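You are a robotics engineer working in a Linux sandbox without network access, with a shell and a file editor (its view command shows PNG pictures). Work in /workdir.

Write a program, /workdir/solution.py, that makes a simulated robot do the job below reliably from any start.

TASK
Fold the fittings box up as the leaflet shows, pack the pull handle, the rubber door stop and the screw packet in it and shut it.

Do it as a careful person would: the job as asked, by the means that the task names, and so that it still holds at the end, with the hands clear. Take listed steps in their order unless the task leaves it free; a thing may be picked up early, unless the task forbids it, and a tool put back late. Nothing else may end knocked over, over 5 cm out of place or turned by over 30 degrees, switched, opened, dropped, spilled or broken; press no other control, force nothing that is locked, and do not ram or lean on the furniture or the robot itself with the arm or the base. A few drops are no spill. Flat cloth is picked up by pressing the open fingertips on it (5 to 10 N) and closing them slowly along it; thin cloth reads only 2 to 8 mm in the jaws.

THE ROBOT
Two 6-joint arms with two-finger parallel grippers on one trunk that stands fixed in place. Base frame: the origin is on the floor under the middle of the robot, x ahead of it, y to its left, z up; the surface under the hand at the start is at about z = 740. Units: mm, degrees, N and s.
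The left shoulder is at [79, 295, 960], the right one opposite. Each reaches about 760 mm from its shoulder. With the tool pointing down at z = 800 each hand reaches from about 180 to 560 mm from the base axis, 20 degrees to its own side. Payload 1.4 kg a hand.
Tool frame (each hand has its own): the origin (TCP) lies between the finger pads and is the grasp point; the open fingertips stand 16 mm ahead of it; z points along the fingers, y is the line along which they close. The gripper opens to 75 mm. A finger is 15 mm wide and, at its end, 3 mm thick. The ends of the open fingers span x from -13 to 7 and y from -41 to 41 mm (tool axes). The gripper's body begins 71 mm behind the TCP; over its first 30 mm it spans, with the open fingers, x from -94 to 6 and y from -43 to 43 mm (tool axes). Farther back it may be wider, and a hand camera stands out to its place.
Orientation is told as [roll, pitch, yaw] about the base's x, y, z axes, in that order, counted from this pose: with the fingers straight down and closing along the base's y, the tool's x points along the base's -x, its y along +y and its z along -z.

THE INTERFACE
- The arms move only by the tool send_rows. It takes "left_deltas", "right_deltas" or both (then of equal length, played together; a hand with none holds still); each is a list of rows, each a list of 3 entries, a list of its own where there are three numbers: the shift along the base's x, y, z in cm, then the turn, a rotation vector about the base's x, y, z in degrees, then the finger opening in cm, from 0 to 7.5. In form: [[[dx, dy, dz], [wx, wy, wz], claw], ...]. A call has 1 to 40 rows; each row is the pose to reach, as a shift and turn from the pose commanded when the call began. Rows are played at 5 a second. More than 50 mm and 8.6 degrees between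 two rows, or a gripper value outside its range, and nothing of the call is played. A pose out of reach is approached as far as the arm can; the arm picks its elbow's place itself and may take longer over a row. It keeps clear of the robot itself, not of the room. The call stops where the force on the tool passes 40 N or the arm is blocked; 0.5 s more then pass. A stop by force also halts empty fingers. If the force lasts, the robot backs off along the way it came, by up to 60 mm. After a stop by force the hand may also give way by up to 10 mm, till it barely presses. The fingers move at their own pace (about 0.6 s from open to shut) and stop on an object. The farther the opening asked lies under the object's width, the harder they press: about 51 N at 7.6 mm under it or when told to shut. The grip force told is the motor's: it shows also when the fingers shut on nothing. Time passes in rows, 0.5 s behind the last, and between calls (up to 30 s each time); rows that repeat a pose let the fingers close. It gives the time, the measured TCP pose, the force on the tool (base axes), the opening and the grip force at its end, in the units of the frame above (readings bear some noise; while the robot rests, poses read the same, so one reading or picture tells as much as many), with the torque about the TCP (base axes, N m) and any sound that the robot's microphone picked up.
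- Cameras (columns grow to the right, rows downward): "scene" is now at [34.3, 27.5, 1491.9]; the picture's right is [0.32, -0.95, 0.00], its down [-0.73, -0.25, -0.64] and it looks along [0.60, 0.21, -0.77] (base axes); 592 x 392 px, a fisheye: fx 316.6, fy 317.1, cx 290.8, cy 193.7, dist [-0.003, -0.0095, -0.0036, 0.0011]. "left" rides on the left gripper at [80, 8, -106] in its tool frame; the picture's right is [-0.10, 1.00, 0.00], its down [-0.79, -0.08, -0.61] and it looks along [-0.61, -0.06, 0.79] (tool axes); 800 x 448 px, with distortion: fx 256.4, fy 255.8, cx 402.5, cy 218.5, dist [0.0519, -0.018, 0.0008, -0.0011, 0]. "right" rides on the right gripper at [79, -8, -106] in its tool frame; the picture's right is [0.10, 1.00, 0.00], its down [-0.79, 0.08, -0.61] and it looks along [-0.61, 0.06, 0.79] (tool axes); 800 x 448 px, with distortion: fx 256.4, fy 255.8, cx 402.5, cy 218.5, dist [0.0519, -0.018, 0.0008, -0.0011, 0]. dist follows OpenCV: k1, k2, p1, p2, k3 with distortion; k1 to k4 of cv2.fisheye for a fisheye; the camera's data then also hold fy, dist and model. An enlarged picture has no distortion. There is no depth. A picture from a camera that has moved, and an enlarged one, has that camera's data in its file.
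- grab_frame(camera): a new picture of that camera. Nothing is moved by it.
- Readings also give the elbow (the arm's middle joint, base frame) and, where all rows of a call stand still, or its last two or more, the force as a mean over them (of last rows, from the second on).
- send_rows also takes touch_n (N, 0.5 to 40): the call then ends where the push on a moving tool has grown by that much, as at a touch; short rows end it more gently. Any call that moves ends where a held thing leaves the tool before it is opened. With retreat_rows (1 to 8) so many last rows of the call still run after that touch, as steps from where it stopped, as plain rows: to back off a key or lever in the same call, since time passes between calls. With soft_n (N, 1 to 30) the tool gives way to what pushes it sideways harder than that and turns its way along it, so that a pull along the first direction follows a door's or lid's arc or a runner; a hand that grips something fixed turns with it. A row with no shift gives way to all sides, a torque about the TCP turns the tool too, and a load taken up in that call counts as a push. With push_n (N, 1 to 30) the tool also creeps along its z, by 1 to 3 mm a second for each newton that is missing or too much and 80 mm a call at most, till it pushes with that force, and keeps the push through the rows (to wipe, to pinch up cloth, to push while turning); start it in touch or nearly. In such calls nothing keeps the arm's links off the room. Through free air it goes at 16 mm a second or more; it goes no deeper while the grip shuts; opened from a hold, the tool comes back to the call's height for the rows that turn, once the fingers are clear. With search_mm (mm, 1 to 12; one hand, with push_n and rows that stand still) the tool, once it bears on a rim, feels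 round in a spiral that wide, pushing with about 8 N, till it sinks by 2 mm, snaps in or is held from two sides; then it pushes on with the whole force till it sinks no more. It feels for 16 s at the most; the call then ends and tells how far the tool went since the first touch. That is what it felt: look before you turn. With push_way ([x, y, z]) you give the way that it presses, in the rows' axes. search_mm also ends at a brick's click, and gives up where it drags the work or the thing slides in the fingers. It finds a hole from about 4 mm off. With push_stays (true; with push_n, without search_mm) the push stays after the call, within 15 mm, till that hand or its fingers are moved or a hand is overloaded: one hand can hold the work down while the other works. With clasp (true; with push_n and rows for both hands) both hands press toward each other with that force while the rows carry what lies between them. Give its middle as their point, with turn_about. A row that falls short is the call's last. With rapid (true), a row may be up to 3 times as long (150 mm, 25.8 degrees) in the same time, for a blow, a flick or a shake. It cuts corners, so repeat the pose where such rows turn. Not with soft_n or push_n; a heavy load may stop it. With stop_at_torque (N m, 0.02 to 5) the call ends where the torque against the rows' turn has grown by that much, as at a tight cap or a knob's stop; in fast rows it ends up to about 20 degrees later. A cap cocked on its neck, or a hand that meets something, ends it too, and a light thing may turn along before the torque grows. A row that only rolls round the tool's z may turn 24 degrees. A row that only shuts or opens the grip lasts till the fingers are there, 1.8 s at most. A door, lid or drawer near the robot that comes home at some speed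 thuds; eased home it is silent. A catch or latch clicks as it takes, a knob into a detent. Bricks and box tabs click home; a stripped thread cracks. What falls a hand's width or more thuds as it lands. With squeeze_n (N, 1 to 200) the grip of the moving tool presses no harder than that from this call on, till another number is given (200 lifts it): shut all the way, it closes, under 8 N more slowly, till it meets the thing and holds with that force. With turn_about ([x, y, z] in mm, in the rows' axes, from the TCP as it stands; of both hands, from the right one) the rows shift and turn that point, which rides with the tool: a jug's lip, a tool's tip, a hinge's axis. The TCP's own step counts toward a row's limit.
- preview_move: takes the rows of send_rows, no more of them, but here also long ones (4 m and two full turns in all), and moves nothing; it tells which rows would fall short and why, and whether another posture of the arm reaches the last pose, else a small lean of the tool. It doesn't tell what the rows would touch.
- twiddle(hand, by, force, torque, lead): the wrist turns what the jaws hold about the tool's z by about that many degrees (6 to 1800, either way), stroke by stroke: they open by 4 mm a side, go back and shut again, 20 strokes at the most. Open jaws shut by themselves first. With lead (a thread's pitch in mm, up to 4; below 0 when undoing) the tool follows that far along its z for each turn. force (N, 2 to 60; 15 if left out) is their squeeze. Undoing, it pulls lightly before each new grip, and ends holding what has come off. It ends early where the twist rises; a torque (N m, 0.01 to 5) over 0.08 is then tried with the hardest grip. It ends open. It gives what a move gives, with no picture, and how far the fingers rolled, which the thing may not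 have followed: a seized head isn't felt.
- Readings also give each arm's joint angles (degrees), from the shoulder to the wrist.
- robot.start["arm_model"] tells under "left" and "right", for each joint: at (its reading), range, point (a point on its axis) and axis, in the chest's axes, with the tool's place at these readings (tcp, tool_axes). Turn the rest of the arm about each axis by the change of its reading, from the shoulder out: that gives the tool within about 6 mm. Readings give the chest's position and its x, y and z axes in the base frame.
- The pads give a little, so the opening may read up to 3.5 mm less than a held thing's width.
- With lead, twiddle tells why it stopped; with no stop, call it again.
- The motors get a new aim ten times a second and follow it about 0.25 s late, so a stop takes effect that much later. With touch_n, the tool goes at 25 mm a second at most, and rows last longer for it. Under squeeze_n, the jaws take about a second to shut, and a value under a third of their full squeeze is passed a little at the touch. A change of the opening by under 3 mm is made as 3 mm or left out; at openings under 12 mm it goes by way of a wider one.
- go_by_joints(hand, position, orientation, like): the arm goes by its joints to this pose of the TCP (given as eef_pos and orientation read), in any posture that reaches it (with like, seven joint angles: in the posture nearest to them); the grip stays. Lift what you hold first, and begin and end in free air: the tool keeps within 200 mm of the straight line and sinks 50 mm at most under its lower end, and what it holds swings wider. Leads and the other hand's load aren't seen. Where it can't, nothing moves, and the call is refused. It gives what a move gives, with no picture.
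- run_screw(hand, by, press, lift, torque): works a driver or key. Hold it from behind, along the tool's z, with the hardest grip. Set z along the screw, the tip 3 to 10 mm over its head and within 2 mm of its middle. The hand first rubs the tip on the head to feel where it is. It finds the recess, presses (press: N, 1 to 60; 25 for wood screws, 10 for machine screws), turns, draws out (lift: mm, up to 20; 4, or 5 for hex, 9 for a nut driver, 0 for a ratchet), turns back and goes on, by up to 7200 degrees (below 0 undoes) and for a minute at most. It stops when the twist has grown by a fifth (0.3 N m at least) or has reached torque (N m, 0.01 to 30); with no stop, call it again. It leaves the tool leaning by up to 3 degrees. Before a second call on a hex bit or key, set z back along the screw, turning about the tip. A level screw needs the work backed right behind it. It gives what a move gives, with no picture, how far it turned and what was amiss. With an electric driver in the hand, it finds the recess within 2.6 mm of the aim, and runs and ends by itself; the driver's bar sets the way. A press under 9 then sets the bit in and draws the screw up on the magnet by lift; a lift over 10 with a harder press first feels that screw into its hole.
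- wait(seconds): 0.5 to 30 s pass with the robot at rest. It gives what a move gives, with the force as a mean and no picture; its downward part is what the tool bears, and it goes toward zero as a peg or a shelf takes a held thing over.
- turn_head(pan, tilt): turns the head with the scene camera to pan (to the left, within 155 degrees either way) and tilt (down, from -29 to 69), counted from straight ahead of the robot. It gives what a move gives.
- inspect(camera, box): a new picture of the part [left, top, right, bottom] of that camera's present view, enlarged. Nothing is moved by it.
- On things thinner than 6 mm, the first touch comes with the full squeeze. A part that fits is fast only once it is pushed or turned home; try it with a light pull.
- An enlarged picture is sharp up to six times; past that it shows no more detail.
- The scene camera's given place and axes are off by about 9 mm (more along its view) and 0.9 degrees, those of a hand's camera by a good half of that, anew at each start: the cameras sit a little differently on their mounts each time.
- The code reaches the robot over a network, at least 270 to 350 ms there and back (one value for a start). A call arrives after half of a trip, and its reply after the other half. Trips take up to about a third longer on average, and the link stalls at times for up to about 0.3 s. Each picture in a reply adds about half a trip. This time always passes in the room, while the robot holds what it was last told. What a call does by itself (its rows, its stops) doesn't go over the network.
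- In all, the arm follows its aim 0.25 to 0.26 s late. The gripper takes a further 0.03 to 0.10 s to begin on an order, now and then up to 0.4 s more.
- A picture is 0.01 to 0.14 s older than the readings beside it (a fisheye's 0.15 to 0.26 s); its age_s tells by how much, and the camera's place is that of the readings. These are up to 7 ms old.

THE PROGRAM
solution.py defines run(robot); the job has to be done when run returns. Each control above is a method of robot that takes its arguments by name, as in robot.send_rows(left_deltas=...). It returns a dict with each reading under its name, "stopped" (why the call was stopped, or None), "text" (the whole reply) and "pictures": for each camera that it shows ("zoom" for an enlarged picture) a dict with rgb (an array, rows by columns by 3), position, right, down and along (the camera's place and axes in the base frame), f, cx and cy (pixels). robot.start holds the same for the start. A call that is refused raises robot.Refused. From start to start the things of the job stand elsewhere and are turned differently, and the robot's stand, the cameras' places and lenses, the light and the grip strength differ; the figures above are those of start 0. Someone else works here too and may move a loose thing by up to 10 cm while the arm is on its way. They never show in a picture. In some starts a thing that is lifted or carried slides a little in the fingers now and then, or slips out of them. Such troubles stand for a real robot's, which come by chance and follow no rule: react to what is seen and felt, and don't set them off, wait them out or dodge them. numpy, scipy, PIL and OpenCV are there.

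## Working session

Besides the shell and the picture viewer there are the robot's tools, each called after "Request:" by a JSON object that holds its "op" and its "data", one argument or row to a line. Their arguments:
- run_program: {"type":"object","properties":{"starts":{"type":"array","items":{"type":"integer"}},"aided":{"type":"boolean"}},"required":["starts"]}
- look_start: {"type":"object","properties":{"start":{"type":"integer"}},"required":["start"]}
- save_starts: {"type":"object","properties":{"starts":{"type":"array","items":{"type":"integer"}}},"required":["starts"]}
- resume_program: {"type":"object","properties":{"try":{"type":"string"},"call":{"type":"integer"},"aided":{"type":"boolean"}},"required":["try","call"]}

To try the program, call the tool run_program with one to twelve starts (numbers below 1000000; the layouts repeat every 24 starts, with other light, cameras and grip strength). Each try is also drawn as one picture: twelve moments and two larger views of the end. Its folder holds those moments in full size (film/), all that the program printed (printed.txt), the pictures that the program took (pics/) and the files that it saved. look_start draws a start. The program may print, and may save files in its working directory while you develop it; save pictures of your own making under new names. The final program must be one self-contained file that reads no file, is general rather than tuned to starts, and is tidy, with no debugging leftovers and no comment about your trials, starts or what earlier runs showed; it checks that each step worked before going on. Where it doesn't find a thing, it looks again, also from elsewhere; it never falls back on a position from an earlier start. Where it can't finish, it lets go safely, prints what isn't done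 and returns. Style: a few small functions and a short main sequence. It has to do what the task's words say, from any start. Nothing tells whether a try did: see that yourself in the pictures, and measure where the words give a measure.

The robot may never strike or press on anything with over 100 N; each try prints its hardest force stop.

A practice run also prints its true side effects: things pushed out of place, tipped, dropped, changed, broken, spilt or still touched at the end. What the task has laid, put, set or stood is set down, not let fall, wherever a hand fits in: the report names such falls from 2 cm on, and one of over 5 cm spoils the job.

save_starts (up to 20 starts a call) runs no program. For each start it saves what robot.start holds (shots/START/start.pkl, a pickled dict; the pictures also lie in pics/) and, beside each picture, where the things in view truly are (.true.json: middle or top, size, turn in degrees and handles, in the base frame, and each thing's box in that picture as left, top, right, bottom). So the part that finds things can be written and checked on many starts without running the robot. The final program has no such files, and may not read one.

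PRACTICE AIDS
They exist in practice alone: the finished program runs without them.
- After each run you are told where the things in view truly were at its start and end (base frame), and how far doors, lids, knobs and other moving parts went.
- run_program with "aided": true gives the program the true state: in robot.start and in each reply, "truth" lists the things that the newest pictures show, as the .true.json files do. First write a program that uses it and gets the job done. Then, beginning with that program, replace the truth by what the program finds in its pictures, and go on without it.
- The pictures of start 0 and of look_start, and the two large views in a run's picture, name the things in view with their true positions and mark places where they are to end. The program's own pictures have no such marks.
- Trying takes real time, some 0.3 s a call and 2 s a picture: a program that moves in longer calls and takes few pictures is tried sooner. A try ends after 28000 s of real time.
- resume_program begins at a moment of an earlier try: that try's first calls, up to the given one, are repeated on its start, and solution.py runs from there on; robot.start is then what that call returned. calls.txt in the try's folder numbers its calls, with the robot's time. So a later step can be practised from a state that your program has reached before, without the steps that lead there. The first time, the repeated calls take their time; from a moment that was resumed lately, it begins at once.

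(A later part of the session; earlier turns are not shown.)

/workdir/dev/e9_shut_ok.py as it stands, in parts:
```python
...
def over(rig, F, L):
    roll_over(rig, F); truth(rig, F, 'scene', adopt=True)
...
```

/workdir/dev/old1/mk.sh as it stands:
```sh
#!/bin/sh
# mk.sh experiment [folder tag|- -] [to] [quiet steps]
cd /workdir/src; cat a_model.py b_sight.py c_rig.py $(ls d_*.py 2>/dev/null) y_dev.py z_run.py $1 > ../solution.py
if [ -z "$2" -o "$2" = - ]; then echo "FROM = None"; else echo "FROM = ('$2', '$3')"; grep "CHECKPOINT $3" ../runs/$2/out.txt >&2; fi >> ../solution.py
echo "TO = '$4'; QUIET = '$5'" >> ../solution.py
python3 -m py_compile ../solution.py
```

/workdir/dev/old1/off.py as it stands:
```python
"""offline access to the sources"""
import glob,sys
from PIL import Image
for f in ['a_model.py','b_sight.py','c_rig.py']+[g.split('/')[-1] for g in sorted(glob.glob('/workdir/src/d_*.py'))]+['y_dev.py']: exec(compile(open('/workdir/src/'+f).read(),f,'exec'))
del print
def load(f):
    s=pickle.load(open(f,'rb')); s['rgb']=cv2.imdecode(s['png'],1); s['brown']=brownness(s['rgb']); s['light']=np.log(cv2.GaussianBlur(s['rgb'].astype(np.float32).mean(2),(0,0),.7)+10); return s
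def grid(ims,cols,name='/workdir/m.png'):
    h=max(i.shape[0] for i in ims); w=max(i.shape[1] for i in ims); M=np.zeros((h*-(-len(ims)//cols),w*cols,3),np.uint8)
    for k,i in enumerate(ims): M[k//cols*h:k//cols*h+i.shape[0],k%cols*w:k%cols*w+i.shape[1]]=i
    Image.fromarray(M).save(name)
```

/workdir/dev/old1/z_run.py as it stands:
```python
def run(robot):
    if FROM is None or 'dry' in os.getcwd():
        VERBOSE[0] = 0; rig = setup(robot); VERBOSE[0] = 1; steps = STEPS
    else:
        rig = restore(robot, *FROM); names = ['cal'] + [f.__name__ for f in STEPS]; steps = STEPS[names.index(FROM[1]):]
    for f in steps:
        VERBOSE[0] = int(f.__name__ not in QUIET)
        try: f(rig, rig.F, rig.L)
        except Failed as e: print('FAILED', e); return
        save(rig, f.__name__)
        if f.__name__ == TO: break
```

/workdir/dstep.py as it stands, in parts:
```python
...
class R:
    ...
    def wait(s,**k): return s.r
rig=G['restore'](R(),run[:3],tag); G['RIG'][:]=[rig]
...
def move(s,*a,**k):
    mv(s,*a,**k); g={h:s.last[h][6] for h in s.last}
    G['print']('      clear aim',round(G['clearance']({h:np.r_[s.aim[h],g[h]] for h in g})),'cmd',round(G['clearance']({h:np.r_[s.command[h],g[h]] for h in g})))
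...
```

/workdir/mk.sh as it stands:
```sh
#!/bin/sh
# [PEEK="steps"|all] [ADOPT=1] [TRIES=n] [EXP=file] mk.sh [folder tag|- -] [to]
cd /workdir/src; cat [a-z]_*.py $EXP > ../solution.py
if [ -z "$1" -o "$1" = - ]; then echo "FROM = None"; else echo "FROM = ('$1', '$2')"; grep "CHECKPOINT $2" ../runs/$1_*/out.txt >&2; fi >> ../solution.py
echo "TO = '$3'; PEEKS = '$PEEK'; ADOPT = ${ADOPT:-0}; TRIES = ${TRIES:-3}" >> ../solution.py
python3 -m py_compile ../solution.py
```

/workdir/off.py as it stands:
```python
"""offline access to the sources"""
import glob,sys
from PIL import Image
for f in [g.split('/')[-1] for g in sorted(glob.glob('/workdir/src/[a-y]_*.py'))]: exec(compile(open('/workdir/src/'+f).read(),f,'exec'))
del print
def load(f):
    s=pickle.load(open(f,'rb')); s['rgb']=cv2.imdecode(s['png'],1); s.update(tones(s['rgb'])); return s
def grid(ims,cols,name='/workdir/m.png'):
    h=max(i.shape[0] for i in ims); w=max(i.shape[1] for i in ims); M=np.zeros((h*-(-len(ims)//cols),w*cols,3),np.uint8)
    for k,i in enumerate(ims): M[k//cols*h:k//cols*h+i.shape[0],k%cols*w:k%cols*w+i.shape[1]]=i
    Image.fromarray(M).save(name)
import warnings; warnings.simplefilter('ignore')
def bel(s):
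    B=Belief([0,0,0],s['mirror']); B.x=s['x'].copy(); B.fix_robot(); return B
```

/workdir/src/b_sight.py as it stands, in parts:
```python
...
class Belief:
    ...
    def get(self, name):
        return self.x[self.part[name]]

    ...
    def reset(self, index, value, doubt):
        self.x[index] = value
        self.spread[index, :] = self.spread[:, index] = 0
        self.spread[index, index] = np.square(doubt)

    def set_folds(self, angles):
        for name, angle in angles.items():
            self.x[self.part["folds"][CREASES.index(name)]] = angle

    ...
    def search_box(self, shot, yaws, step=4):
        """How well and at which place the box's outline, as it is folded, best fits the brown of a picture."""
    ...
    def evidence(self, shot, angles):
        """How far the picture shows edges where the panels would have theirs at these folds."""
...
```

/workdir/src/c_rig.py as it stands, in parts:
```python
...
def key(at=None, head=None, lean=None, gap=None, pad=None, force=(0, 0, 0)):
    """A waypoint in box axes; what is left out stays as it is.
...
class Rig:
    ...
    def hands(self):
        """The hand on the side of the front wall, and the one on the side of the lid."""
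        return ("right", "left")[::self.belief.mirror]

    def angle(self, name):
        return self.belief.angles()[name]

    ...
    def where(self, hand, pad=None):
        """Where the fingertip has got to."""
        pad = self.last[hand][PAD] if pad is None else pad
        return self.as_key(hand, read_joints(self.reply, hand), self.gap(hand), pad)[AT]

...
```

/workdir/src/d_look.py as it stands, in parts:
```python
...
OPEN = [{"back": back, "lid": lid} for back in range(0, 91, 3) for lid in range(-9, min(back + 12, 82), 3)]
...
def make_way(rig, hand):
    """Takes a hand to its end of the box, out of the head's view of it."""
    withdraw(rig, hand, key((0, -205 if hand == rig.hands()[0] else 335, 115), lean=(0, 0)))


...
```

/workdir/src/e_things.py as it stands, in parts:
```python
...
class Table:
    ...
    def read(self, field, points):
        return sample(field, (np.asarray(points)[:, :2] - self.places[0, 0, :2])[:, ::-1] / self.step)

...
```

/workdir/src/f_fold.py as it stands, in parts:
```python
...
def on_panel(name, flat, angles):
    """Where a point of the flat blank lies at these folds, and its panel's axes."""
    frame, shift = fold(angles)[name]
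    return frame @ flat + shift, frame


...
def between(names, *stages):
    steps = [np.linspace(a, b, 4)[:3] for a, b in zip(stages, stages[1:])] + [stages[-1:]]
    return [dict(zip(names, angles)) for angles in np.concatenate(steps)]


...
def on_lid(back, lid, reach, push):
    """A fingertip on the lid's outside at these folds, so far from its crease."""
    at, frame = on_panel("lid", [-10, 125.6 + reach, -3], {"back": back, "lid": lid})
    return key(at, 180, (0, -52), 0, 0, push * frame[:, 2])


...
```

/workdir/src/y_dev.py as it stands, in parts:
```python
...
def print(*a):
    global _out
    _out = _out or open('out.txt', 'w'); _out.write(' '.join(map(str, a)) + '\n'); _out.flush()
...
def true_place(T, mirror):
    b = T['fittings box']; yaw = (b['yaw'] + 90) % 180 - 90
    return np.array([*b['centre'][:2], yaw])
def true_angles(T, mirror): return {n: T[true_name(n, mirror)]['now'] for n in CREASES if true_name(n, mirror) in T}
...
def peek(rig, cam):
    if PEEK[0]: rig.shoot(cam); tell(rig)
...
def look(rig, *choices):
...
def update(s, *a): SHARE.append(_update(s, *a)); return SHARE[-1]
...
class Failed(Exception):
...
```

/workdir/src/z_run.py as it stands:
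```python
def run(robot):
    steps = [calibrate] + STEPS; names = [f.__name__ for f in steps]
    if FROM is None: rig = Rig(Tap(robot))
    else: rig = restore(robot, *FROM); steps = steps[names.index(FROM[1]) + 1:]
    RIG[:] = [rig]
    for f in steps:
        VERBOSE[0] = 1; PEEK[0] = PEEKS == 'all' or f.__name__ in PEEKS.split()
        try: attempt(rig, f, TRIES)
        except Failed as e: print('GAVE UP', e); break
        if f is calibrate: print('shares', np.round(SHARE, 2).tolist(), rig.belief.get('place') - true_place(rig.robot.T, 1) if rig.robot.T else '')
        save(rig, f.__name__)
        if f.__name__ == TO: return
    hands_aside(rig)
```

View /workdir/m.png

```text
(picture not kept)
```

```bash
cd /workdir; cat src/b_sight.py
```

```text
# ---------------------------------------------------------------- seeing

SURE = 1e-4


def project(camera, points):
    """Pixels of points given in the base frame."""
    ray = (np.atleast_2d(points) - camera["position"]) @ np.array([camera[k] for k in ("right", "down", "along")]).T
    x, y = (ray[:, :2] / np.maximum(ray[:, 2:], 0.3 * np.linalg.norm(ray, axis=1, keepdims=True))).T
    r2, k = x * x + y * y + 1e-12, camera.get("dist")
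    if camera.get("model") == "fisheye":
        t = np.arctan(np.sqrt(r2))
        scale = t * np.polyval([*k[::-1], 1], t * t) / np.sqrt(r2)
        x, y = x * scale, y * scale
    elif k is not None:
        r2 = np.minimum(r2, 3.5)
        scale = 1 + k[0] * r2 + k[1] * r2**2 + k[4] * r2**3
        x, y = (x * scale + 2 * k[2] * x * y + k[3] * (r2 + 2 * x * x),
                y * scale + 2 * k[3] * x * y + k[2] * (r2 + 2 * y * y))
    return np.c_[camera["cx"] + camera["f"] * x, camera["cy"] + camera.get("fy", camera["f"]) * y]


def shift_for(camera, point, pixels, freedom):
    """The least shift of a point, free by so much along each axis, that moves its picture by these pixels."""
    shift, goal = np.zeros(3), project(camera, point) + pixels
    for _ in range(3):
        here = project(camera, point + shift)
        slopes = project(camera, point + shift + np.eye(3)) - here
        shift += np.diag(freedom) @ slopes @ np.linalg.solve(slopes.T * freedom @ slopes, (goal - here)[0])
    return shift


def sample(image, pixels):
    return map_coordinates(image, [pixels[..., 1], pixels[..., 0]], order=1, mode="nearest")


def tones(rgb):
    """How brown each pixel is, and how much it looks like an edge and like the fluting in a cut edge."""
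    smooth = cv2.GaussianBlur(rgb.astype(np.float32), (0, 0), 0.7)
    brown, light = smooth[..., 0] - smooth[..., 2], np.log(smooth.mean(2) + 10)
    slope = np.array([np.gradient(light / 0.04), np.gradient(brown / 6)])[:, ::-1]
    fluting = np.sqrt(abs(cv2.cornerMinEigenVal(light, 3))) / 0.03
    return {"brown": brown, "slope": slope, "fluting": cv2.GaussianBlur(np.tanh(fluting), (0, 0), 1)}


def in_picture(shot, pixels):
    return (pixels > 4).all(1) & (pixels < np.array(shot["rgb"].shape[1::-1]) - 5).all(1)


def likeness(name, rgb):
    """High where the colour is that of the thing: bright grey, black or yellow."""
    red, green, blue = np.log(np.moveaxis(rgb, -1, 0).astype(np.float32) + 10)
    return {"pull handle": 1.5 * np.maximum(4, blue - 2 * np.maximum(0, abs(red - blue) - 0.2)),
            "rubber door stop": -0.6 * np.maximum(red, blue),
            "screw packet": np.clip(green - blue - 2 * abs(red - green), 0, 0.6)}[name]


def rises(image):
    """For each of 24 directions, how clearly the image rises that way at each pixel, from 0 to 1."""
    down, right = np.gradient(cv2.GaussianBlur(image, (0, 0), 1.3))
    steep = np.hypot(down, right)
    ways = np.radians(np.arange(0, 360, 15, dtype=np.float32))[:, None, None]
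    return np.maximum(0, np.cos(ways - np.arctan2(down, right)))**4 * steep / np.hypot(steep, 0.04)


def outline_match(camera, edges, name, place, reach):
    """How well the picture's edges match a thing's outline, for each shift by up to reach pixels."""
    total, count = np.zeros((2 * reach + 1,) * 2, np.float32), 0
    for corners, sign in THINGS[name].parts:
        hull = cv2.convexHull(np.float32(project(camera, corners @ turn(place[2] * Z).T + (*place[:2], TABLE))))[:, 0]
        for start, side in zip(hull, np.roll(hull, -1, 0) - hull):
            way = round(np.degrees(np.arctan2(sign * side[0], -sign * side[1])) / 15) % 24
            steps = int(np.hypot(*side)**0.5)
            for k in range(steps):
                total += cv2.getRectSubPix(edges[way], total.shape, (start + side * (k + 0.5) / steps).tolist())
            count += steps
    return total / max(count, 1)


def distance_from(mask):
    return cv2.distanceTransform((~mask).astype(np.uint8), cv2.DIST_L2, 5)


def bare_table(rgb, seed):
    """The smooth, evenly coloured part of a plan that hangs together with the seed."""
    tone = cv2.GaussianBlur(np.log(rgb + 20), (0, 0), 0.7)
    rough = np.linalg.norm(np.gradient(tone, axis=(0, 1)), axis=0).max(2)
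    colour = tone - tone.mean(2, keepdims=True)
    plain = rough < 0.02 + 2.5 * np.nanmedian(rough[seed])
    plain &= np.ptp(colour - np.nanmedian(colour[seed], 0), axis=2) < 0.2
    labels = cv2.connectedComponents(cv2.morphologyEx(plain.astype(np.uint8), cv2.MORPH_OPEN, np.ones((5, 5))))[1]
    seeded = labels[seed & (labels > 0)]
    return np.isin(labels, np.nonzero(np.bincount(seeded) > 0.15 * len(seeded)))


def dark_tip(brown, near):
    """The upper end of a finger that stands against card near this pixel."""
    x, y = (near - 45).astype(int)
    patch = cv2.resize(brown[y:y + 90, x:x + 90], None, fx=5, fy=5, interpolation=cv2.INTER_CUBIC)
    labels = cv2.connectedComponents((patch < 0.55 * np.percentile(patch, 80)).astype(np.uint8))[1]
    rows, columns = np.nonzero(labels == 1 + np.bincount(labels[-1], minlength=2)[1:].argmax())
    if not len(rows) or rows.min() < 5 or np.ptp(columns[rows < rows.min() + 30]) > 90:
        raise Failed("a hand's camera does not see its fingertips against the card")
    return np.array([columns[rows < rows.min() + 8].mean(), rows.min()]) / 5 - 0.4 + [x, y]


class Belief:
    """A Kalman filter over the box's place and folds and the errors of the arms and cameras."""

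    def __init__(self, place, mirror, brink=0):
        doubts = {"place": [15, 15, 3], "folds": [SURE] * len(CREASES),
                  "scene mount": [7, 7, 12, 0.8, 0.8, 0.8], "scene shake": [0.3] * 3 + [0.03] * 3}
        for hand in SIDE:
            doubts.update({hand + " mount": [4, 4, 8, 0.4, 0.4, 0.4], hand + " shake": [1.2] * 3 + [0.2] * 3,
                           hand + " offset": [1, 1.5, 1, 2, 2, 2], hand + " sag": [0.1] * 6,
                           hand + " play": [0.15] * 6})
        ends = np.cumsum([len(d) for d in doubts.values()])
        self.part = {name: np.arange(end - len(d), end) for (name, d), end in zip(doubts.items(), ends)}
        self.prior = np.concatenate(list(doubts.values()))
        self.x, self.spread, self.mirror = np.zeros(ends[-1]), np.diag(self.prior**2), mirror
        self.x[self.part["place"]], self.brink = place, brink

    def get(self, name):
        return self.x[self.part[name]]

    def frame(self):
        """The box's origin and axes in the base frame; left-handed when the lid lies to the right."""
        x, y, yaw = self.get("place")
        return np.array([x, y, TABLE]), turn(yaw * Z) * [1, self.mirror, 1]

    def angles(self):
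        return dict(zip(CREASES, self.get("folds")))

    def reset(self, index, value, doubt):
        self.x[index] = value
        self.spread[index, :] = self.spread[:, index] = 0
        self.spread[index, index] = np.square(doubt)

    def set_folds(self, angles):
        for name, angle in angles.items():
            self.x[self.part["folds"][CREASES.index(name)]] = angle

    def fix_robot(self):
        """From here on pictures tell only of the box."""
        for name, index in self.part.items():
            if name.split()[-1] not in ("place", "shake"):
                self.reset(index, self.x[index], SURE)

    def joint_error(self, hand, q, ways):
        load = weight_torques(hand, q)
        slack = np.where(abs(load) > 0.1, np.sign(load), -ways)
        return self.get(hand + " offset") + self.get(hand + " sag") * load + self.get(hand + " play") * slack

    def camera(self, shot):
        """The shot with its camera where it truly was."""
        name, position, frame = shot["name"], shot["position"], np.eye(3)
        mount, shake = self.get(name + " mount"), self.get(name + " shake")
        position = position + mount[:3] @ shot["axes"]
        if name in SIDE:
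            q, ways = shot["joints"][name]
            told, told_frame = tool_pose(name, q)
            tcp, true_frame = tool_pose(name, q + self.joint_error(name, q, ways))
            frame = turn(shake[3:]) @ true_frame @ told_frame.T
            position = tcp + shake[:3] + frame @ (position - told)
            shot = {**shot, "tcp": tcp + shake[:3], "tool": frame @ told_frame}
        frame = frame @ turn(mount[3:] @ shot["axes"])
        return {**shot, "position": position, **{k: frame @ shot[k] for k in ("right", "down", "along")}}

    def rim(self, flat, panels=RIM_PANEL):
        """Points of the flat blank, folded, in box axes."""
        return on_panels(fold(self.angles()), flat, panels)

    def to_base(self, points):
        origin, axes = self.frame()
        return origin + np.asarray(points) @ axes.T

    def to_box(self, points):
        origin, axes = self.frame()
        return (points - origin) @ axes

    def pixels(self, shot, points):
        return project(self.camera(shot), self.to_base(points))

    def hidden(self, shot, points):
        """Which points lie behind an arm."""
        balls = []
        for hand, (q, ways) in shot["joints"].items():
            joints, _, frame = chain(hand, q + self.joint_error(hand, q, ways))
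            parts = [(-t * 0.3, s * (shot["gaps"][hand] / 2 + t * 0.1), 14 - t, 7 + t * 0.35)
                     for t in range(0, 81, 10) for s in (1, -1)]
            if hand != shot["name"]:
                parts += [(-44, 0, -100, 65), (40, 0, -120, 30), (85, 0, -110, 40)]
                balls += [(a + (b - a) * t, 55) for a, b in zip(joints[:4], joints[1:5]) for t in np.linspace(0, 1, 6)]
            balls += [(joints[-1] + frame @ part[:3], part[3]) for part in parts]
        eye = self.camera(shot)["position"]
        middles, radii = (np.array(a) for a in zip(*balls))
        rays, middles = self.to_base(points) - eye, middles - eye
        along = unit(rays) @ middles.T
        nearest = np.clip(along, 0, np.linalg.norm(rays, axis=1, keepdims=True))
        return (nearest * (nearest - 2 * along) + (middles**2).sum(1) < radii**2).any(1)

    def plan(self, shot, middle, half, step, height):
        """The picture laid on a level plane (NaN where unseen; rows run along x), and each cell's place."""
        offsets = np.arange(-half, half + step / 2, step)
        places = np.dstack(np.broadcast_arrays(middle[0] + offsets[:, None], middle[1] + offsets, TABLE + height))
        points = self.to_box(places.reshape(-1, 3))
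        pixels = self.pixels(shot, points)
        rgb = np.stack([sample(shot["rgb"][..., k].astype(np.float32), pixels) for k in range(3)], -1)
        rgb[~in_picture(shot, pixels) | self.hidden(shot, points)] = np.nan
        return rgb.reshape(places.shape), places

    def brown_plan(self, shot, step):
        """1 where the plan is as brown as card and -1 where it is as grey as the table; and each cell's place."""
        rgb, places = self.plan(shot, (420, 0), 560, step, 0)
        brown = rgb[..., 0] - rgb[..., 2]
        return np.nan_to_num(np.clip((brown - np.nanpercentile(brown, 25)) / 30 - 1, -1, 1)), places

    def search_brink(self, shot):
        """The x of the table's near edge, short of which the floor looks like card."""
        brown, places = self.brown_plan(shot, 4)
        rows = places[np.percentile(brown[:, 30:-30], 30, axis=1) > -0.4, 0, 0]
        return rows[rows < 340].max(initial=0)

    def search_box(self, shot, yaws, step=4):
        """How well and at which place the box's outline, as it is folded, best fits the brown of a picture."""
        eye, placed, matches = self.camera(shot)["position"], fold(self.angles()), []
        brown, places = self.brown_plan(shot, step)
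        for yaw in yaws:
            shape = np.zeros((181, 181), np.float32)
            for name, (frame, shift) in placed.items():
                corners = (np.insert(PANELS[name][3], 2, 0, 1) @ frame.T + shift) * [1, self.mirror, 1] @ turn(yaw * Z).T
                corners += (self.frame()[0] + corners - eye) * corners[:, 2:] / (eye[2] - TABLE - corners[:, 2:])
                cv2.fillPoly(shape, [np.int32(corners[:, 1::-1] / step + 90.5)], 1)
            kernel = 1.05 * shape - cv2.GaussianBlur(shape, (0, 0), 5)
            score = cv2.filter2D(brown, -1, kernel / abs(kernel).sum(), borderType=cv2.BORDER_CONSTANT)
            matches.append((score.max(), [*places.reshape(-1, 3)[score.argmax(), :2], yaw]))
        return max(matches)

    def search_thing(self, shot, name, spots):
        """Near each spot, the best match of a thing: how good it is, and the thing's place and heading."""
        camera, edges, (length, width), matches = self.camera(shot), rises(likeness(name, shot["rgb"])), THINGS[name].size, []
        for spot in spots[in_picture(shot, project(camera, spots))]:
            slopes, best = project(camera, spot + np.array([X, Y])) - project(camera, spot), []
            reach = int(55 * abs(slopes).max())
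            for yaw in range(0, 180, 180 if length == width else 400 // length):
                _, score, _, peak = cv2.minMaxLoc(outline_match(camera, edges, name, (*spot[:2], yaw), reach))
                best.append((score, peak, yaw))
            score, peak, yaw = max(best)
            matches.append((score, *(spot + shift_for(camera, spot, np.subtract(peak, reach), (1, 1, 0)))[:2], yaw))
        return matches

    def check_thing(self, shot, name, place):
        """How well a thing shows near this place, and by how much it seems to lie off it."""
        camera, reach = self.camera(shot), 45
        _, score, _, peak = cv2.minMaxLoc(outline_match(camera, rises(likeness(name, shot["rgb"])), name, place, reach))
        return score, shift_for(camera, np.array([*place[:2], TABLE + 15]), np.subtract(peak, reach), (1, 1, 0.2))

    def evidence(self, shot, angles):
        """How far the picture shows edges where the panels would have theirs at these folds."""
        camera, placed = self.camera(shot), fold({**self.angles(), **angles})
        eye, use = self.to_box(camera["position"]), rim_of(angles) & RIM_FREE
        points, ahead, outer = (on_panels(placed, RIM_POINT[use] + step, RIM_PANEL[use])
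                                for step in (0, np.cross(RIM_OUT[use], Z), RIM_OUT[use]))
        spot = project(camera, self.to_base(points))
        along = project(camera, self.to_base(ahead)) - spot
        seen = in_picture(shot, spot) & ~self.hidden(shot, points) & (panel_seen(placed, eye, points, 8) < 0)
        across = unit(along[:, ::-1] * [1, -1])
        near = spot + np.multiply.outer((-1, 0, 1), across)
        edge = np.hypot(*[sample(right, near) * across[:, 0] + sample(down, near) * across[:, 1] for right, down in shot["slope"]])
        fluted = (((outer - points) * unit(eye - points)).sum(1) > 0.4) & (abs(RIM_OUT[use, 0]) > 0.7)
        worth = np.tanh(edge.max(0)) - 0.5 + 3 * fluted * (sample(shot["fluting"], spot) - 0.4)
        return worth @ (seen * np.linalg.norm(along, axis=1))

    def edges(self, shot, reach):
        """Finds the box's outline within reach pixels; gives a function for the misfit."""
        placed, eye = fold(self.angles()), self.to_box(self.camera(shot)["position"])
        middle, along, outer, upper = (self.pixels(shot, self.rim(RIM_POINT + step))
                                       for step in (0, np.cross(RIM_OUT, Z), RIM_OUT, Z))
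        normal = unit((along - middle)[:, ::-1] * [1, -1])
        normal *= np.sign(((outer - middle) * normal).sum(1, keepdims=True))
        flat = RIM_POINT + np.sign(((upper - middle) * normal).sum(1, keepdims=True)) * Z * CARD / 2
        spot = self.pixels(shot, self.rim(flat))
        use = in_picture(shot, spot) & ~rim_of(shot.get("unsure", ())) & (self.to_base(self.rim(flat))[:, 0] > self.brink + 15)
        use &= (panel_seen(placed, eye, self.rim(flat + 5 * RIM_OUT)) < 0) & ~self.hidden(shot, self.rim(flat))
        use &= panel_seen(placed, eye, self.rim(flat + 0.5 * RIM_OUT)) < 0
        steps = np.arange(-reach - 1, reach + 1.01, 0.25)
        profile = sample(shot["brown"], spot[:, None] + steps[:, None] * normal[:, None])
        drop = profile[:, :-8] - profile[:, 8:]
        shot["sought"] = use.sum()
        use &= drop.max(1) > 14
        found = (spot + normal * steps[4:-4][drop.argmax(1)][:, None])[use]
        return lambda: ((self.pixels(shot, self.rim(flat[use], RIM_PANEL[use])) - found) * normal[use]).sum(1)

    def fingertips(self, shot):
        """Where the open fingertips should show in their own hand's picture."""
        camera, half = self.camera(shot), shot["gaps"][shot["name"]] / 2 + 1
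        return project(camera, camera["tcp"] + [[7, -half, 13], [7, half, 13]] @ camera["tool"].T)

    def learn_mount(self, shots):
        """Places a hand's camera by its fingertips, which are brown in none of its pictures of the card."""
        brown = np.max([shot["brown"] for shot in shots], 0)
        found = np.array([dark_tip(brown, near) for near in self.fingertips(shots[0])])
        start, firmness = self.x.copy(), np.linalg.inv(self.spread)
        for _ in range(3):
            self.solve(start, firmness, [self.slopes(shots[0], lambda: 2 * (self.fingertips(shots[0]) - found).ravel())], 1000)

    def update(self, shots, reaches):
        """Fits the belief to pictures taken at one moment; gives the share of the outline that was found."""
        for shot in shots:
            index = self.part[shot["name"] + " shake"]
            self.reset(index, 0, self.prior[index])
        start, firmness = self.x.copy(), np.linalg.inv(self.spread)
        for reach in reaches:
            left = self.solve(start, firmness, [self.slopes(s, self.edges(s, reach)) for s in shots], reach / 5)
        return (abs(left) < 1.5).sum() / max(20, sum(shot["sought"] for shot in shots))

    def solve(self, start, firmness, terms, scale):
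        misfit, slopes = (np.concatenate(a) for a in zip(*terms))
        step = np.zeros(len(start))
        for easing in (4, 2, 1, 1, 1):
            weighted = slopes.T / (1 + ((misfit + slopes @ step) / (scale * easing))**2)
            self.spread = np.linalg.inv(firmness + weighted @ slopes)
            step = self.spread @ (firmness @ (start - self.x) - weighted @ misfit)
        self.x += step
        return misfit + slopes @ step

    def slopes(self, shot, misfit):
        here = misfit()
        slopes = np.zeros((len(here), len(self.x)))
        for name, index in self.part.items():
            if len(here) and name.split()[0] in ("place", shot["name"]) and self.spread[index[0], index[0]] > 2 * SURE**2:
                for i in index:
                    self.x[i] += 0.01
                    slopes[:, i] = (misfit() - here) / 0.01
                    self.x[i] -= 0.01
        return here, slopes
```

```bash
cd /workdir; cat > q.py <<'EOF'
from off import *
for f in ['068_start2/shots/330','066_start2/shots/329','067_start2/shots/335']:
    s=load(f'runs/{f}.pkl'); B=bel(s); A=true_angles(s['T'],B.mirror); print(f,{k:A.get(k) for k in('back','lid','flap')})
    s['unsure']=['back']; B.reset(B.part['place'],true_place(s['T'],B.mirror)+[6,-2,0],(15,15,4)); print(B.update([s],(7,4,3)),B.get('place')-true_place(s['T'],B.mirror))
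    for back in (75,80,85,90): print(back,[round(B.evidence(s,dict(back=back,lid=sl-back,flap=268-sl))) for sl in range(160,187,2)])
    E=[(round(B.evidence(s,dict(o,flap=fl))),o['back'],o['lid'],fl) for o in OPEN[::2] if o['back']+o['lid']<130 for fl in (58,)]
    print(sorted(E)[-3:])
EOF
python3 q.py
```

```text
068_start2/shots/330 {'back': None, 'lid': 94.0, 'flap': 85.7}
0.8383233532934131 [ 6.6 -2.5 -0.5]
75 [17, 18, 17, 14, 14, 13, 11, 16, 27, 33, 34, 33, 30, 25]
80 [34, 33, 32, 30, 31, 31, 33, 39, 42, 40, 33, 32, 41, 36]
85 [39, 38, 36, 35, 36, 37, 39, 44, 48, 51, 52, 49, 43, 26]
90 [17, 14, 12, 12, 16, 23, 29, 34, 39, 41, 42, 40, 39, 33]
[(30, 81, 24, 58), (32, 84, 3, 58), (36, 81, 6, 58)]
066_start2/shots/329 {'back': 51.4, 'lid': 56.4, 'flap': -21.0}
0.8263473053892215 [ 7.1 -2.   0.1]
75 [26, 25, 22, 20, 20, 21, 26, 29, 29, 29, 32, 28, 25, 22]
80 [27, 26, 23, 20, 19, 20, 23, 28, 28, 28, 34, 31, 29, 25]
85 [30, 28, 26, 25, 25, 23, 26, 30, 33, 32, 36, 36, 33, 30]
90 [30, 27, 24, 22, 22, 22, 27, 31, 32, 32, 34, 31, 30, 25]
[(45, 51, 60, 58), (46, 57, 51, 58), (50, 54, 54, 58)]
067_start2/shots/335 {'back': 90.5, 'lid': 72.6, 'flap': 51.3}
0.425531914893617 [ 6.3 -1.8 -0. ]
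75 [22, 29, 29, 28, 23, 21, 21, 22, 24, 23, 22, 13, 2, -1]
80 [24, 28, 26, 23, 19, 19, 21, 26, 27, 26, 24, 23, 20, 16]
85 [10, 17, 18, 19, 13, 12, 10, 11, 10, 9, 17, 24, 23, 19]
90 [27, 32, 32, 28, 22, 20, 21, 23, 23, 20, 17, 12, 8, 10]
[(24, 87, 12, 58), (28, 90, 9, 58), (28, 90, 15, 58)]
```

```bash
cd /workdir; cat > q.py <<'EOF'
from off import *
for f in ['068_start2/shots/330','066_start2/shots/329','065_start2/shots/319']:
    s=load(f'runs/{f}.pkl'); B=bel(s); A=true_angles(s['T'],B.mirror); print(f,{k:A.get(k) for k in('back','lid','flap')})
    s['unsure']=['back']; B.reset(B.part['place'],true_place(s['T'],B.mirror)+[6,-2,0],(15,15,4)); print(B.update([s],(7,4,3)),B.get('place')-true_place(s['T'],B.mirror))
    E=[(round(B.evidence(s,dict(o,flap=fl))),o['back'],o['lid'],fl) for o in OPEN if o['back']<67 for fl in (58,)]
    print(sorted(E)[-3:])
    for a in (sorted(E)[-1][1:],(88,92,88)):
        B.set_folds(dict(zip(('back','lid','flap'),a))); s['unsure']=[]; x=B.x.copy(); B.reset(B.part['place'],B.get('place'),(15,15,4)); print(a,B.search_box(s,[B.get('place')[2]]),B.update([s],(4,3))); B.x=x
EOF
python3 q.py; cat src/e_things.py
```

```text
068_start2/shots/330 {'back': None, 'lid': 94.0, 'flap': 85.7}
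0.8383233532934131 [ 6.6 -2.5 -0.5]
[(12, 66, 30, 58), (15, 66, 27, 58), (15, 66, 45, 58)]
(66, 45, 58) (np.float32(0.37103754), [np.float64(404.0), np.float64(128.0), np.float64(-1.4763409642307492)]) 0.4581818181818182
(88, 92, 88) (np.float32(0.691712), [np.float64(404.0), np.float64(128.0), np.float64(-1.4763409642307492)]) 0.8893617021276595
066_start2/shots/329 {'back': 51.4, 'lid': 56.4, 'flap': -21.0}
0.8263473053892215 [ 7.1 -2.   0.1]
[(46, 57, 51, 58), (50, 54, 54, 58), (54, 51, 57, 58)]
(51, 57, 58) (np.float32(0.5137267), [np.float64(400.0), np.float64(96.0), np.float64(-1.927910397635741)]) 0.8633093525179856
(88, 92, 88) (np.float32(0.41551113), [np.float64(400.0), np.float64(92.0), np.float64(-1.927910397635741)]) 0.5355805243445693
065_start2/shots/319 {'back': None, 'lid': None, 'flap': None}
0.9341317365269461 [ 7.1 -2.4 -0.5]
[(60, 42, 27, 58), (70, 54, 12, 58), (72, 51, 15, 58)]
(51, 15, 58) (np.float32(0.5295056), [np.float64(404.0), np.float64(152.0), np.float64(-1.5474848086297266)]) 0.6137071651090342
(88, 92, 88) (np.float32(0.39931026), [np.float64(404.0), np.float64(152.0), np.float64(-1.5474848086297266)]) 0.6180257510729614
# ---------------------------------------------------------------- the things to be packed

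Grip = namedtuple("Grip", "cost hand point frame pitch width name place")
PACKING_PITCH = 12
SEEN = 0.5
# The hand's body, camera and fingers: their places from the fingertips in tool axes, and the room they want.
HAND = np.array([[-90, 0, -90, 60], [90, 0, -125, 60], [0, -45, -35, 12], [0, 45, -35, 12]])
BLANK_ROOM = whole((105, -185), (155, -135), (155, 135), (142, 250), (88, 314))
WORK_ROOM = whole((55, -230), (55, -190), (105, -190), (135, -140), (600, -140), (600, 315), (45, 315), (45, 350))


class Table:
    """A plan of the table: how far each spot is from what lies or stands there, and from the room the box needs."""

    def __init__(self, rig):
        belief, self.step = rig.belief, 4
        rgb, self.places = belief.plan(rig.shoot("scene"), (420, 0), 640, self.step, 0)
        on_the_way = [(self.places.reshape(-1, 3) - (x, y, 0)) @ turn(yaw * Z) * (1, belief.mirror, 1)
                      for x, y, yaw in np.linspace(belief.get("place"), work_place(belief), 8)]
        covered = [within(BLANK_ROOM, points) for points in on_the_way] + [within(WORK_ROOM, on_the_way[-1])]
        covered = np.reshape(covered, (-1, *rgb.shape[:2]))
        off_box = self.step * distance_from(covered[0])
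        self.free = bare_table(rgb, (off_box > 15) & (off_box < 50) & (self.places[..., 0] > 230)) | (off_box < 25)
        self.apart = self.step * distance_from(covered.any(0))

    def read(self, field, points):
        return sample(field, (np.asarray(points)[:, :2] - self.places[0, 0, :2])[:, ::-1] / self.step)

    def room(self, name, place):
        """How far each spot is from anything but this thing."""
        own = np.linalg.norm(self.places[..., :2] - place[:2], axis=2) < THINGS[name].size[0] / 2 + 28
        return self.step * distance_from(~(self.free | own))

    def trust(self, name, place):
        """1 if table or box lies round most of a thing that is seen at this place, down to a half if none does."""
        ring = rings((1, 0)) * (*np.add(THINGS[name].size, 56) / 2, 0) @ turn(place[2] * Z).T + place
        return min(1, 0.5 + 0.8 * self.read(self.free.astype(float), ring).mean())

    def in_the_way(self, name, place):
        length, width = THINGS[name].size
        ends = place + np.outer((-0.5, 0, 0.5), turn(place[2] * Z) @ X * (length - width))
        return self.read(self.apart, ends).min() < width / 2 + 6

    def spare_spot(self, grip):
        """A free spot beside the box's room, where the same hand takes the thing easily."""
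        hand, (length, width) = grip.hand, THINGS[grip.name].size
        apart = cv2.erode(self.apart, np.ones(((length - width) // self.step + 1, 1))) - width / 2
        reach = np.linalg.norm((self.places - shoulder(hand))[..., :2], axis=2)
        cost = (20 * np.maximum(0, 18 - apart) + 5 * np.maximum(0, abs(reach - 365) - 125)
                + 5 * np.maximum(0, abs(self.places[..., 1] - 290 * SIDE[hand]) - 130)
                + 5 * np.maximum(0, 280 + 2 * grip.pitch - self.places[..., 0])
                + 0.1 * np.linalg.norm(self.places[..., :2] - (400, 280 * SIDE[hand]), axis=2)
                - np.interp(self.room(grip.name, grip.place) - length / 2, (-60, 10, 80), (-300, 0, 40)))
        return self.places.reshape(-1, 3)[cost.argmin()]


def find_things(rig, table, missed):
    """Where the things lie, and at which heading; the hands' cameras look for what the head does not see."""
    found = {name: (0,) for name in THINGS}
    for camera, side in (("scene", 1), ("scene", -1), *SIDE.items()):
        if camera == "scene":
            shot = rig.shoot(camera, (490, 270 * side), 340)
        elif min(found.values())[0] < SEEN:
            rig.move({camera: [within_reach(rig, camera, np.array([420, 250 * side, TABLE + 250]), gap=75)]}, hold=1)
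            shot = rig.shoot(camera)
            hands_aside(rig)
        else:
            break
        spots = np.array(list(product(range(230, 800, 100), side * np.arange(50, 560, 100), [TABLE])))
        for name in THINGS:
            for score, *place in rig.belief.search_thing(shot, name, spots):
                misses = sum(np.hypot(*(miss - place)[:2]) < 25 for miss in missed)
                found[name] = max(found[name], (score * table.trust(name, place) * 0.9**misses, *place))
    if min(found.values())[0] < SEEN:
        raise Failed(f"the {min(found, key=found.get)} was not found")
    return {name: np.array(best[1:]) for name, best in found.items()}


def plan_grip(table, name, place):
    """The most nearly upright and square grip that the arm reaches, with the hand clear of other things."""
    hand, room, grips = "left" if place[1] > 0 else "right", table.room(name, place), []
    for (across, width), side, skew, pitch, roll in product(THINGS[name].grips.items(), (0, 180), (0, -10, 10, -20, 20),
                                                            (PACKING_PITCH, 0, 20, 28, 36, 43, 50), (0, -10, 10, -20, 20, -28, 28)):
        head, slant = place[2] + across + side + skew, abs(np.sin(np.radians(roll)))
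        if width * slant > 8 or width + abs(skew) / 2 > 65:
            continue
        ahead = -turn(head * Z) @ X
        frame = turn(roll * ahead) @ attitude(head, pitch * ahead)
        point = np.array([*place[:2], TABLE + 2 + (width / 2 + 15) * slant])
        point += 6 * frame[:, 2] * (1, 1, 0) - ahead * max(0, pitch - 40)
        q = joint_angles(hand, point - frame @ TIP, frame)
        beyond = np.maximum(0, [24 - q[2], abs(q[3]) - 82, abs(q[4]) - 82, abs(q[5]) - 105, abs(head % 360 - 180) - 130])
        beyond = beyond.sum() + abs(allowed(hand, q) - q).sum()
        crowding = np.maximum(0, 1 - table.read(room, point + HAND[:, :3] @ frame.T) / HAND[:, 3]).sum()
        cost = abs(pitch - PACKING_PITCH) + 2 * abs(roll) + 1.5 * abs(skew) + width / 2 + abs(q[5]) / 20
        grips.append(Grip(cost + 30 * beyond + 15 * crowding, hand, point, frame, pitch, width + abs(skew) / 2, name, place))
    return min(grips, key=lambda grip: grip.cost)


def holds(rig, hand):
    return rig.gap(hand) > 5


def pick_up(rig, table, name, place):
    """Takes a thing, if the hand's camera still sees it there from close by; gives the grip, or None."""
    grip = plan_grip(table, name, place)
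    hand, ahead = grip.hand, grip.frame[:, 2]
    hover = within_reach(rig, hand, grip.point - 55 * ahead + 25 * Z, grip.frame, 75)
    rig.move({hand: [above_shoulder(rig, hand), hover]}, hold=1)
    score, shift = rig.belief.check_thing(rig.shoot(hand), name, place)
    if score < SEEN:
        return None
    near, down = (rig.base_key(grip.point + shift - back * ahead, grip.frame, min(75, grip.width + 30)) for back in (35, 0))
    rig.move({hand: [near, down]}, 18, hold=1)
    rig.move({hand: [key(gap=0)]}, hold=7, squeeze_n=15)
    rig.move({hand: [key(hover[AT], hover[HEAD], hover[LEAN])]}, 20)
    return grip if holds(rig, hand) else None


def set_down(rig, grip, height, point, frame):
    """Carries a thing at this height to over a point, lowers it there and lets go."""
    hand, start = grip.hand, rig.belief.to_base(rig.where(grip.hand))
    lifted, over = (within_reach(rig, hand, np.array([*at[:2], TABLE + height]), pose)
                    for at, pose in ((start, grip.frame), (point, frame)))
    near = within_reach(rig, hand, point + 55 * Z, frame)
    rig.move({hand: [lifted, over, near]}, 30)
    if holds(rig, hand):
        rig.move({hand: [within_reach(rig, hand, point, frame)]}, 16, hold=2)
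        rig.move({hand: [key(gap=min(75, rig.gap(hand) + 16))]}, hold=2)
    rig.move({hand: [near, over, lifted] if height > 150 else [near, over]}, 30)


def move_aside(rig, table, grip):
    set_down(rig, grip, 85, table.spare_spot(grip) + Z, attitude(180, (min(grip.pitch, 10 + grip.pitch / 2), 0)))


def packed(rig, name, place):
    """If a thing lies in the box, clear of where the flap and the wings come down."""
    length, width = THINGS[name].size
    ends = rig.belief.to_box(place + np.outer((-0.5, 0.5), turn(place[2] * Z) @ X * (length - width)))
    return rig.angle("front") > 80 and (abs(ends[:, :2] - (0, 10)) + width / 2 < (86, 64)).all()


def picked_up(rig, wanted):
    """Picks up the wanted things that are not in the box, one after the other, till a new look shows none."""
    missed = []
    for _ in range(9):
        hands_aside(rig)
        look(rig)
        table = Table(rig)
        things = [(name, place) for name, place in find_things(rig, table, missed).items()
                  if not packed(rig, name, place) and wanted(table, name, place)]
        if not things:
            return
        grip = pick_up(rig, table, *things[0])
        if grip:
            yield table, grip
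        else:
            missed.append(things[0][1])
    raise Failed(f"the {things[0][0]} could not be brought to its place")


def clear_table(rig):
    """Moves things that lie in the box's room, or far off, to within easy reach beside it."""
    for table, grip in picked_up(rig, lambda table, *thing: table.in_the_way(*thing) or plan_grip(table, *thing).pitch > 20):
        move_aside(rig, table, grip)


def place_box(rig):
    for _ in range(5):
        if out_of_place(rig.belief) < 1:
            return
        slide_box(rig)
    raise Failed("the box could not be drawn into reach")


def pack(rig):
    """Lays the things in the box; the hand on the lid's side carries them over the standing lid."""
    for table, grip in picked_up(rig, lambda *_: True):
        if grip.pitch > 20:
            move_aside(rig, table, grip)
        else:
            frame = turn(rig.belief.get("place")[2] * Z) @ attitude(180, ((grip.pitch + 3 * PACKING_PITCH) / 4, 0))
            point = rig.belief.to_base((*THINGS[grip.name].place, CARD + 1))
            set_down(rig, grip, 225 if grip.hand == rig.hands()[1] else 95, point, frame)
```

```bash
cd /workdir; cat > src/g_shut.py <<'EOF'


# ---------------------------------------------------------------- shutting

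TUCKED = [{"back": back, "lid": slope - back, "flap": 268 - slope} for back in (80, 85, 90) for slope in range(168, 185, 2)]


def astride(lid, reach, tilt, along=0, down=0):
    """One finger on the lid, so far from its crease; the other lies beyond the lid's end, by tilt degrees lower."""
    at, frame = on_panel("lid", [-10, 125.6 + reach, -1], {"back": 90, "lid": lid})
    return key(at, 180, (0, lid + tilt - 90), 74, 37, frame @ (0, -along, down))


def prop(push):
    """The shut fingers against the back wall."""
    return key((-10, 80, 38), 180, (0, -60), 0, 0, (0, -push, -push / 5))


def against_prop(rig, *stages):
    front, back = rig.hands()
    rig.move({front: [astride(*stage) for stage in stages], back: [prop(stage[3] + 1) for stage in stages]}, 10, hold=1)
    peek(rig, front)


def bring_lid_over(rig):
    """Swings the lid over the box while the other hand bears on the front wall; then that hand takes the lid over."""
    front, back = rig.hands()
    rig.move({front: [key((0, -60, 115), 92, (0, 48), 60, 0), key((0, -60, 63))]})
    rig.move({front: [key((0, -60, 52)), key(force=-12 * Z)]}, 12)
    look(rig)
    wall, lid = rig.angle("back"), rig.angle("lid")
    stages = between(("back", "lid", "reach", "push"), (wall - 15, lid, 112, 0), (88, max(lid, 8), 112, 1),
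                     (90, max(lid, 44), 95, 1.5), (90, 58, 85, 2))
    rig.move({back: [key((-10, 345, 150), 180, (0, -30), 0, 0), key((-10, 300, 65), lean=(0, -52))]})
    rig.move({back: [on_lid(**stage) for stage in stages] + [key(force=-2 * Z)]}, 18)
    peek(rig, front)
    rig.move({front: [key((0, -60, 60)), key((0, -125, 68)), key((-10, -150, 130), 180, (0, 25), 74), astride(48, 135, 62)]}, 25)
    rig.move({front: [astride(54, 122, 52), astride(60, 122, 45, down=1.2)]}, 12)
    rig.move({back: [on_lid(90, 45, 80, 0), key((-10, 105, 70)), key((-10, 100, 38), lean=(0, -60))]}, 25)
    rig.move({back: [prop(0.5)]}, 12)
    peek(rig, front)


def tuck_flap(rig):
    """Bends the flap in till it lies along the finger, and lowers it behind the front wall; tells if it went in."""
    front, _ = rig.hands()
    against_prop(rig, (60, 118, 20, 0, 1.2), (59, 99, 10, 0.5, 1.5), (59, 88, 21, 1.5, 1.7))
    against_prop(rig, (59, 75, 26, 5, 2))
    for push, tilt in ((8, 25), (11, 28)):
        against_prop(rig, (60, 66, tilt, push, 2))
        against_prop(rig, (73, 66, tilt - 3, push, 2))
        against_prop(rig, (80, 64, 8, 5, 4), (88, 62, -8, 0, 6))
        if rig.where(front)[2] < 64:
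            return True
    return False


def press_lid(rig, push):
    front, back = rig.hands()
    rig.move({front: [astride(80, 80, 0)], back: [key((-10, 100, 40), 180, (0, -60), 0, 0)]}, 25)
    against_prop(rig, (91, 80, -14, 0, push))
    rig.move({back: [prop(5), key((-10, 100, 40))]}, 8)


def shut(rig):
    front, back = rig.hands()
    ajar = [{**folds, "flap": rig.angle("flap")} for folds in OPEN if folds["back"] < 67]
    bring_lid_over(rig)
    if tuck_flap(rig):
        against_prop(rig, (91, 66, -14, 0, 11))
        rig.move({back: [prop(5)]}, 8, hold=1)
        peek(rig, front)
    rig.move({back: [key((-10, 100, 40))]}, 12)
    for hand in (back, front):
        make_way(rig, hand)
    rig.robot.wait(seconds=5)
    look(rig, TUCKED + ajar)
    if rig.angle("back") + rig.angle("lid") < 174:
        raise Failed("the lid is not shut")
EOF
cat > e.py <<'EOF'
import re
s=open('/workdir/src/g_shut.py').read(); s=re.sub(r'def press_lid.*?\n\n\n','',s,flags=re.S); open('/workdir/src/g_shut.py','w').write(s)
EOF
python3 e.py; ADOPT=1 PEEK=all TRIES=1 ./mk.sh 065 pack; python3 dstep.py 065_start2 pack shut | grep -A2 -E "CL"
```

```text
CLOSE 303 6
303 l at=-10 21 86 o=180 0 -5 f=0 6 -6
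303 r at=-10 80 38 o=180 0 -60 f=0 -9 -2 | clear aim 65 cmd 6
--
CLOSE 305 21
305 l at=-10 15 55 o=180 0 -10 f=0 0 -6
305 r at=-10 80 38 o=180 0 -60 f=0 -1 0 | clear aim 52 cmd 36
--
CLOSE 307 19
307 r at=-10 80 38 o=180 0 -60 f=0 -5 -1 | clear aim 51 cmd 19
308 r at=-10 100 40 o=180 0 -60 | clear aim 67 cmd 47CHECKPOINT pack 292 t=774
```

```bash
cd /workdir; ADOPT=0 PEEK="fold_front shut" TRIES=3 ./mk.sh - -; nproc
```

```text
2
```

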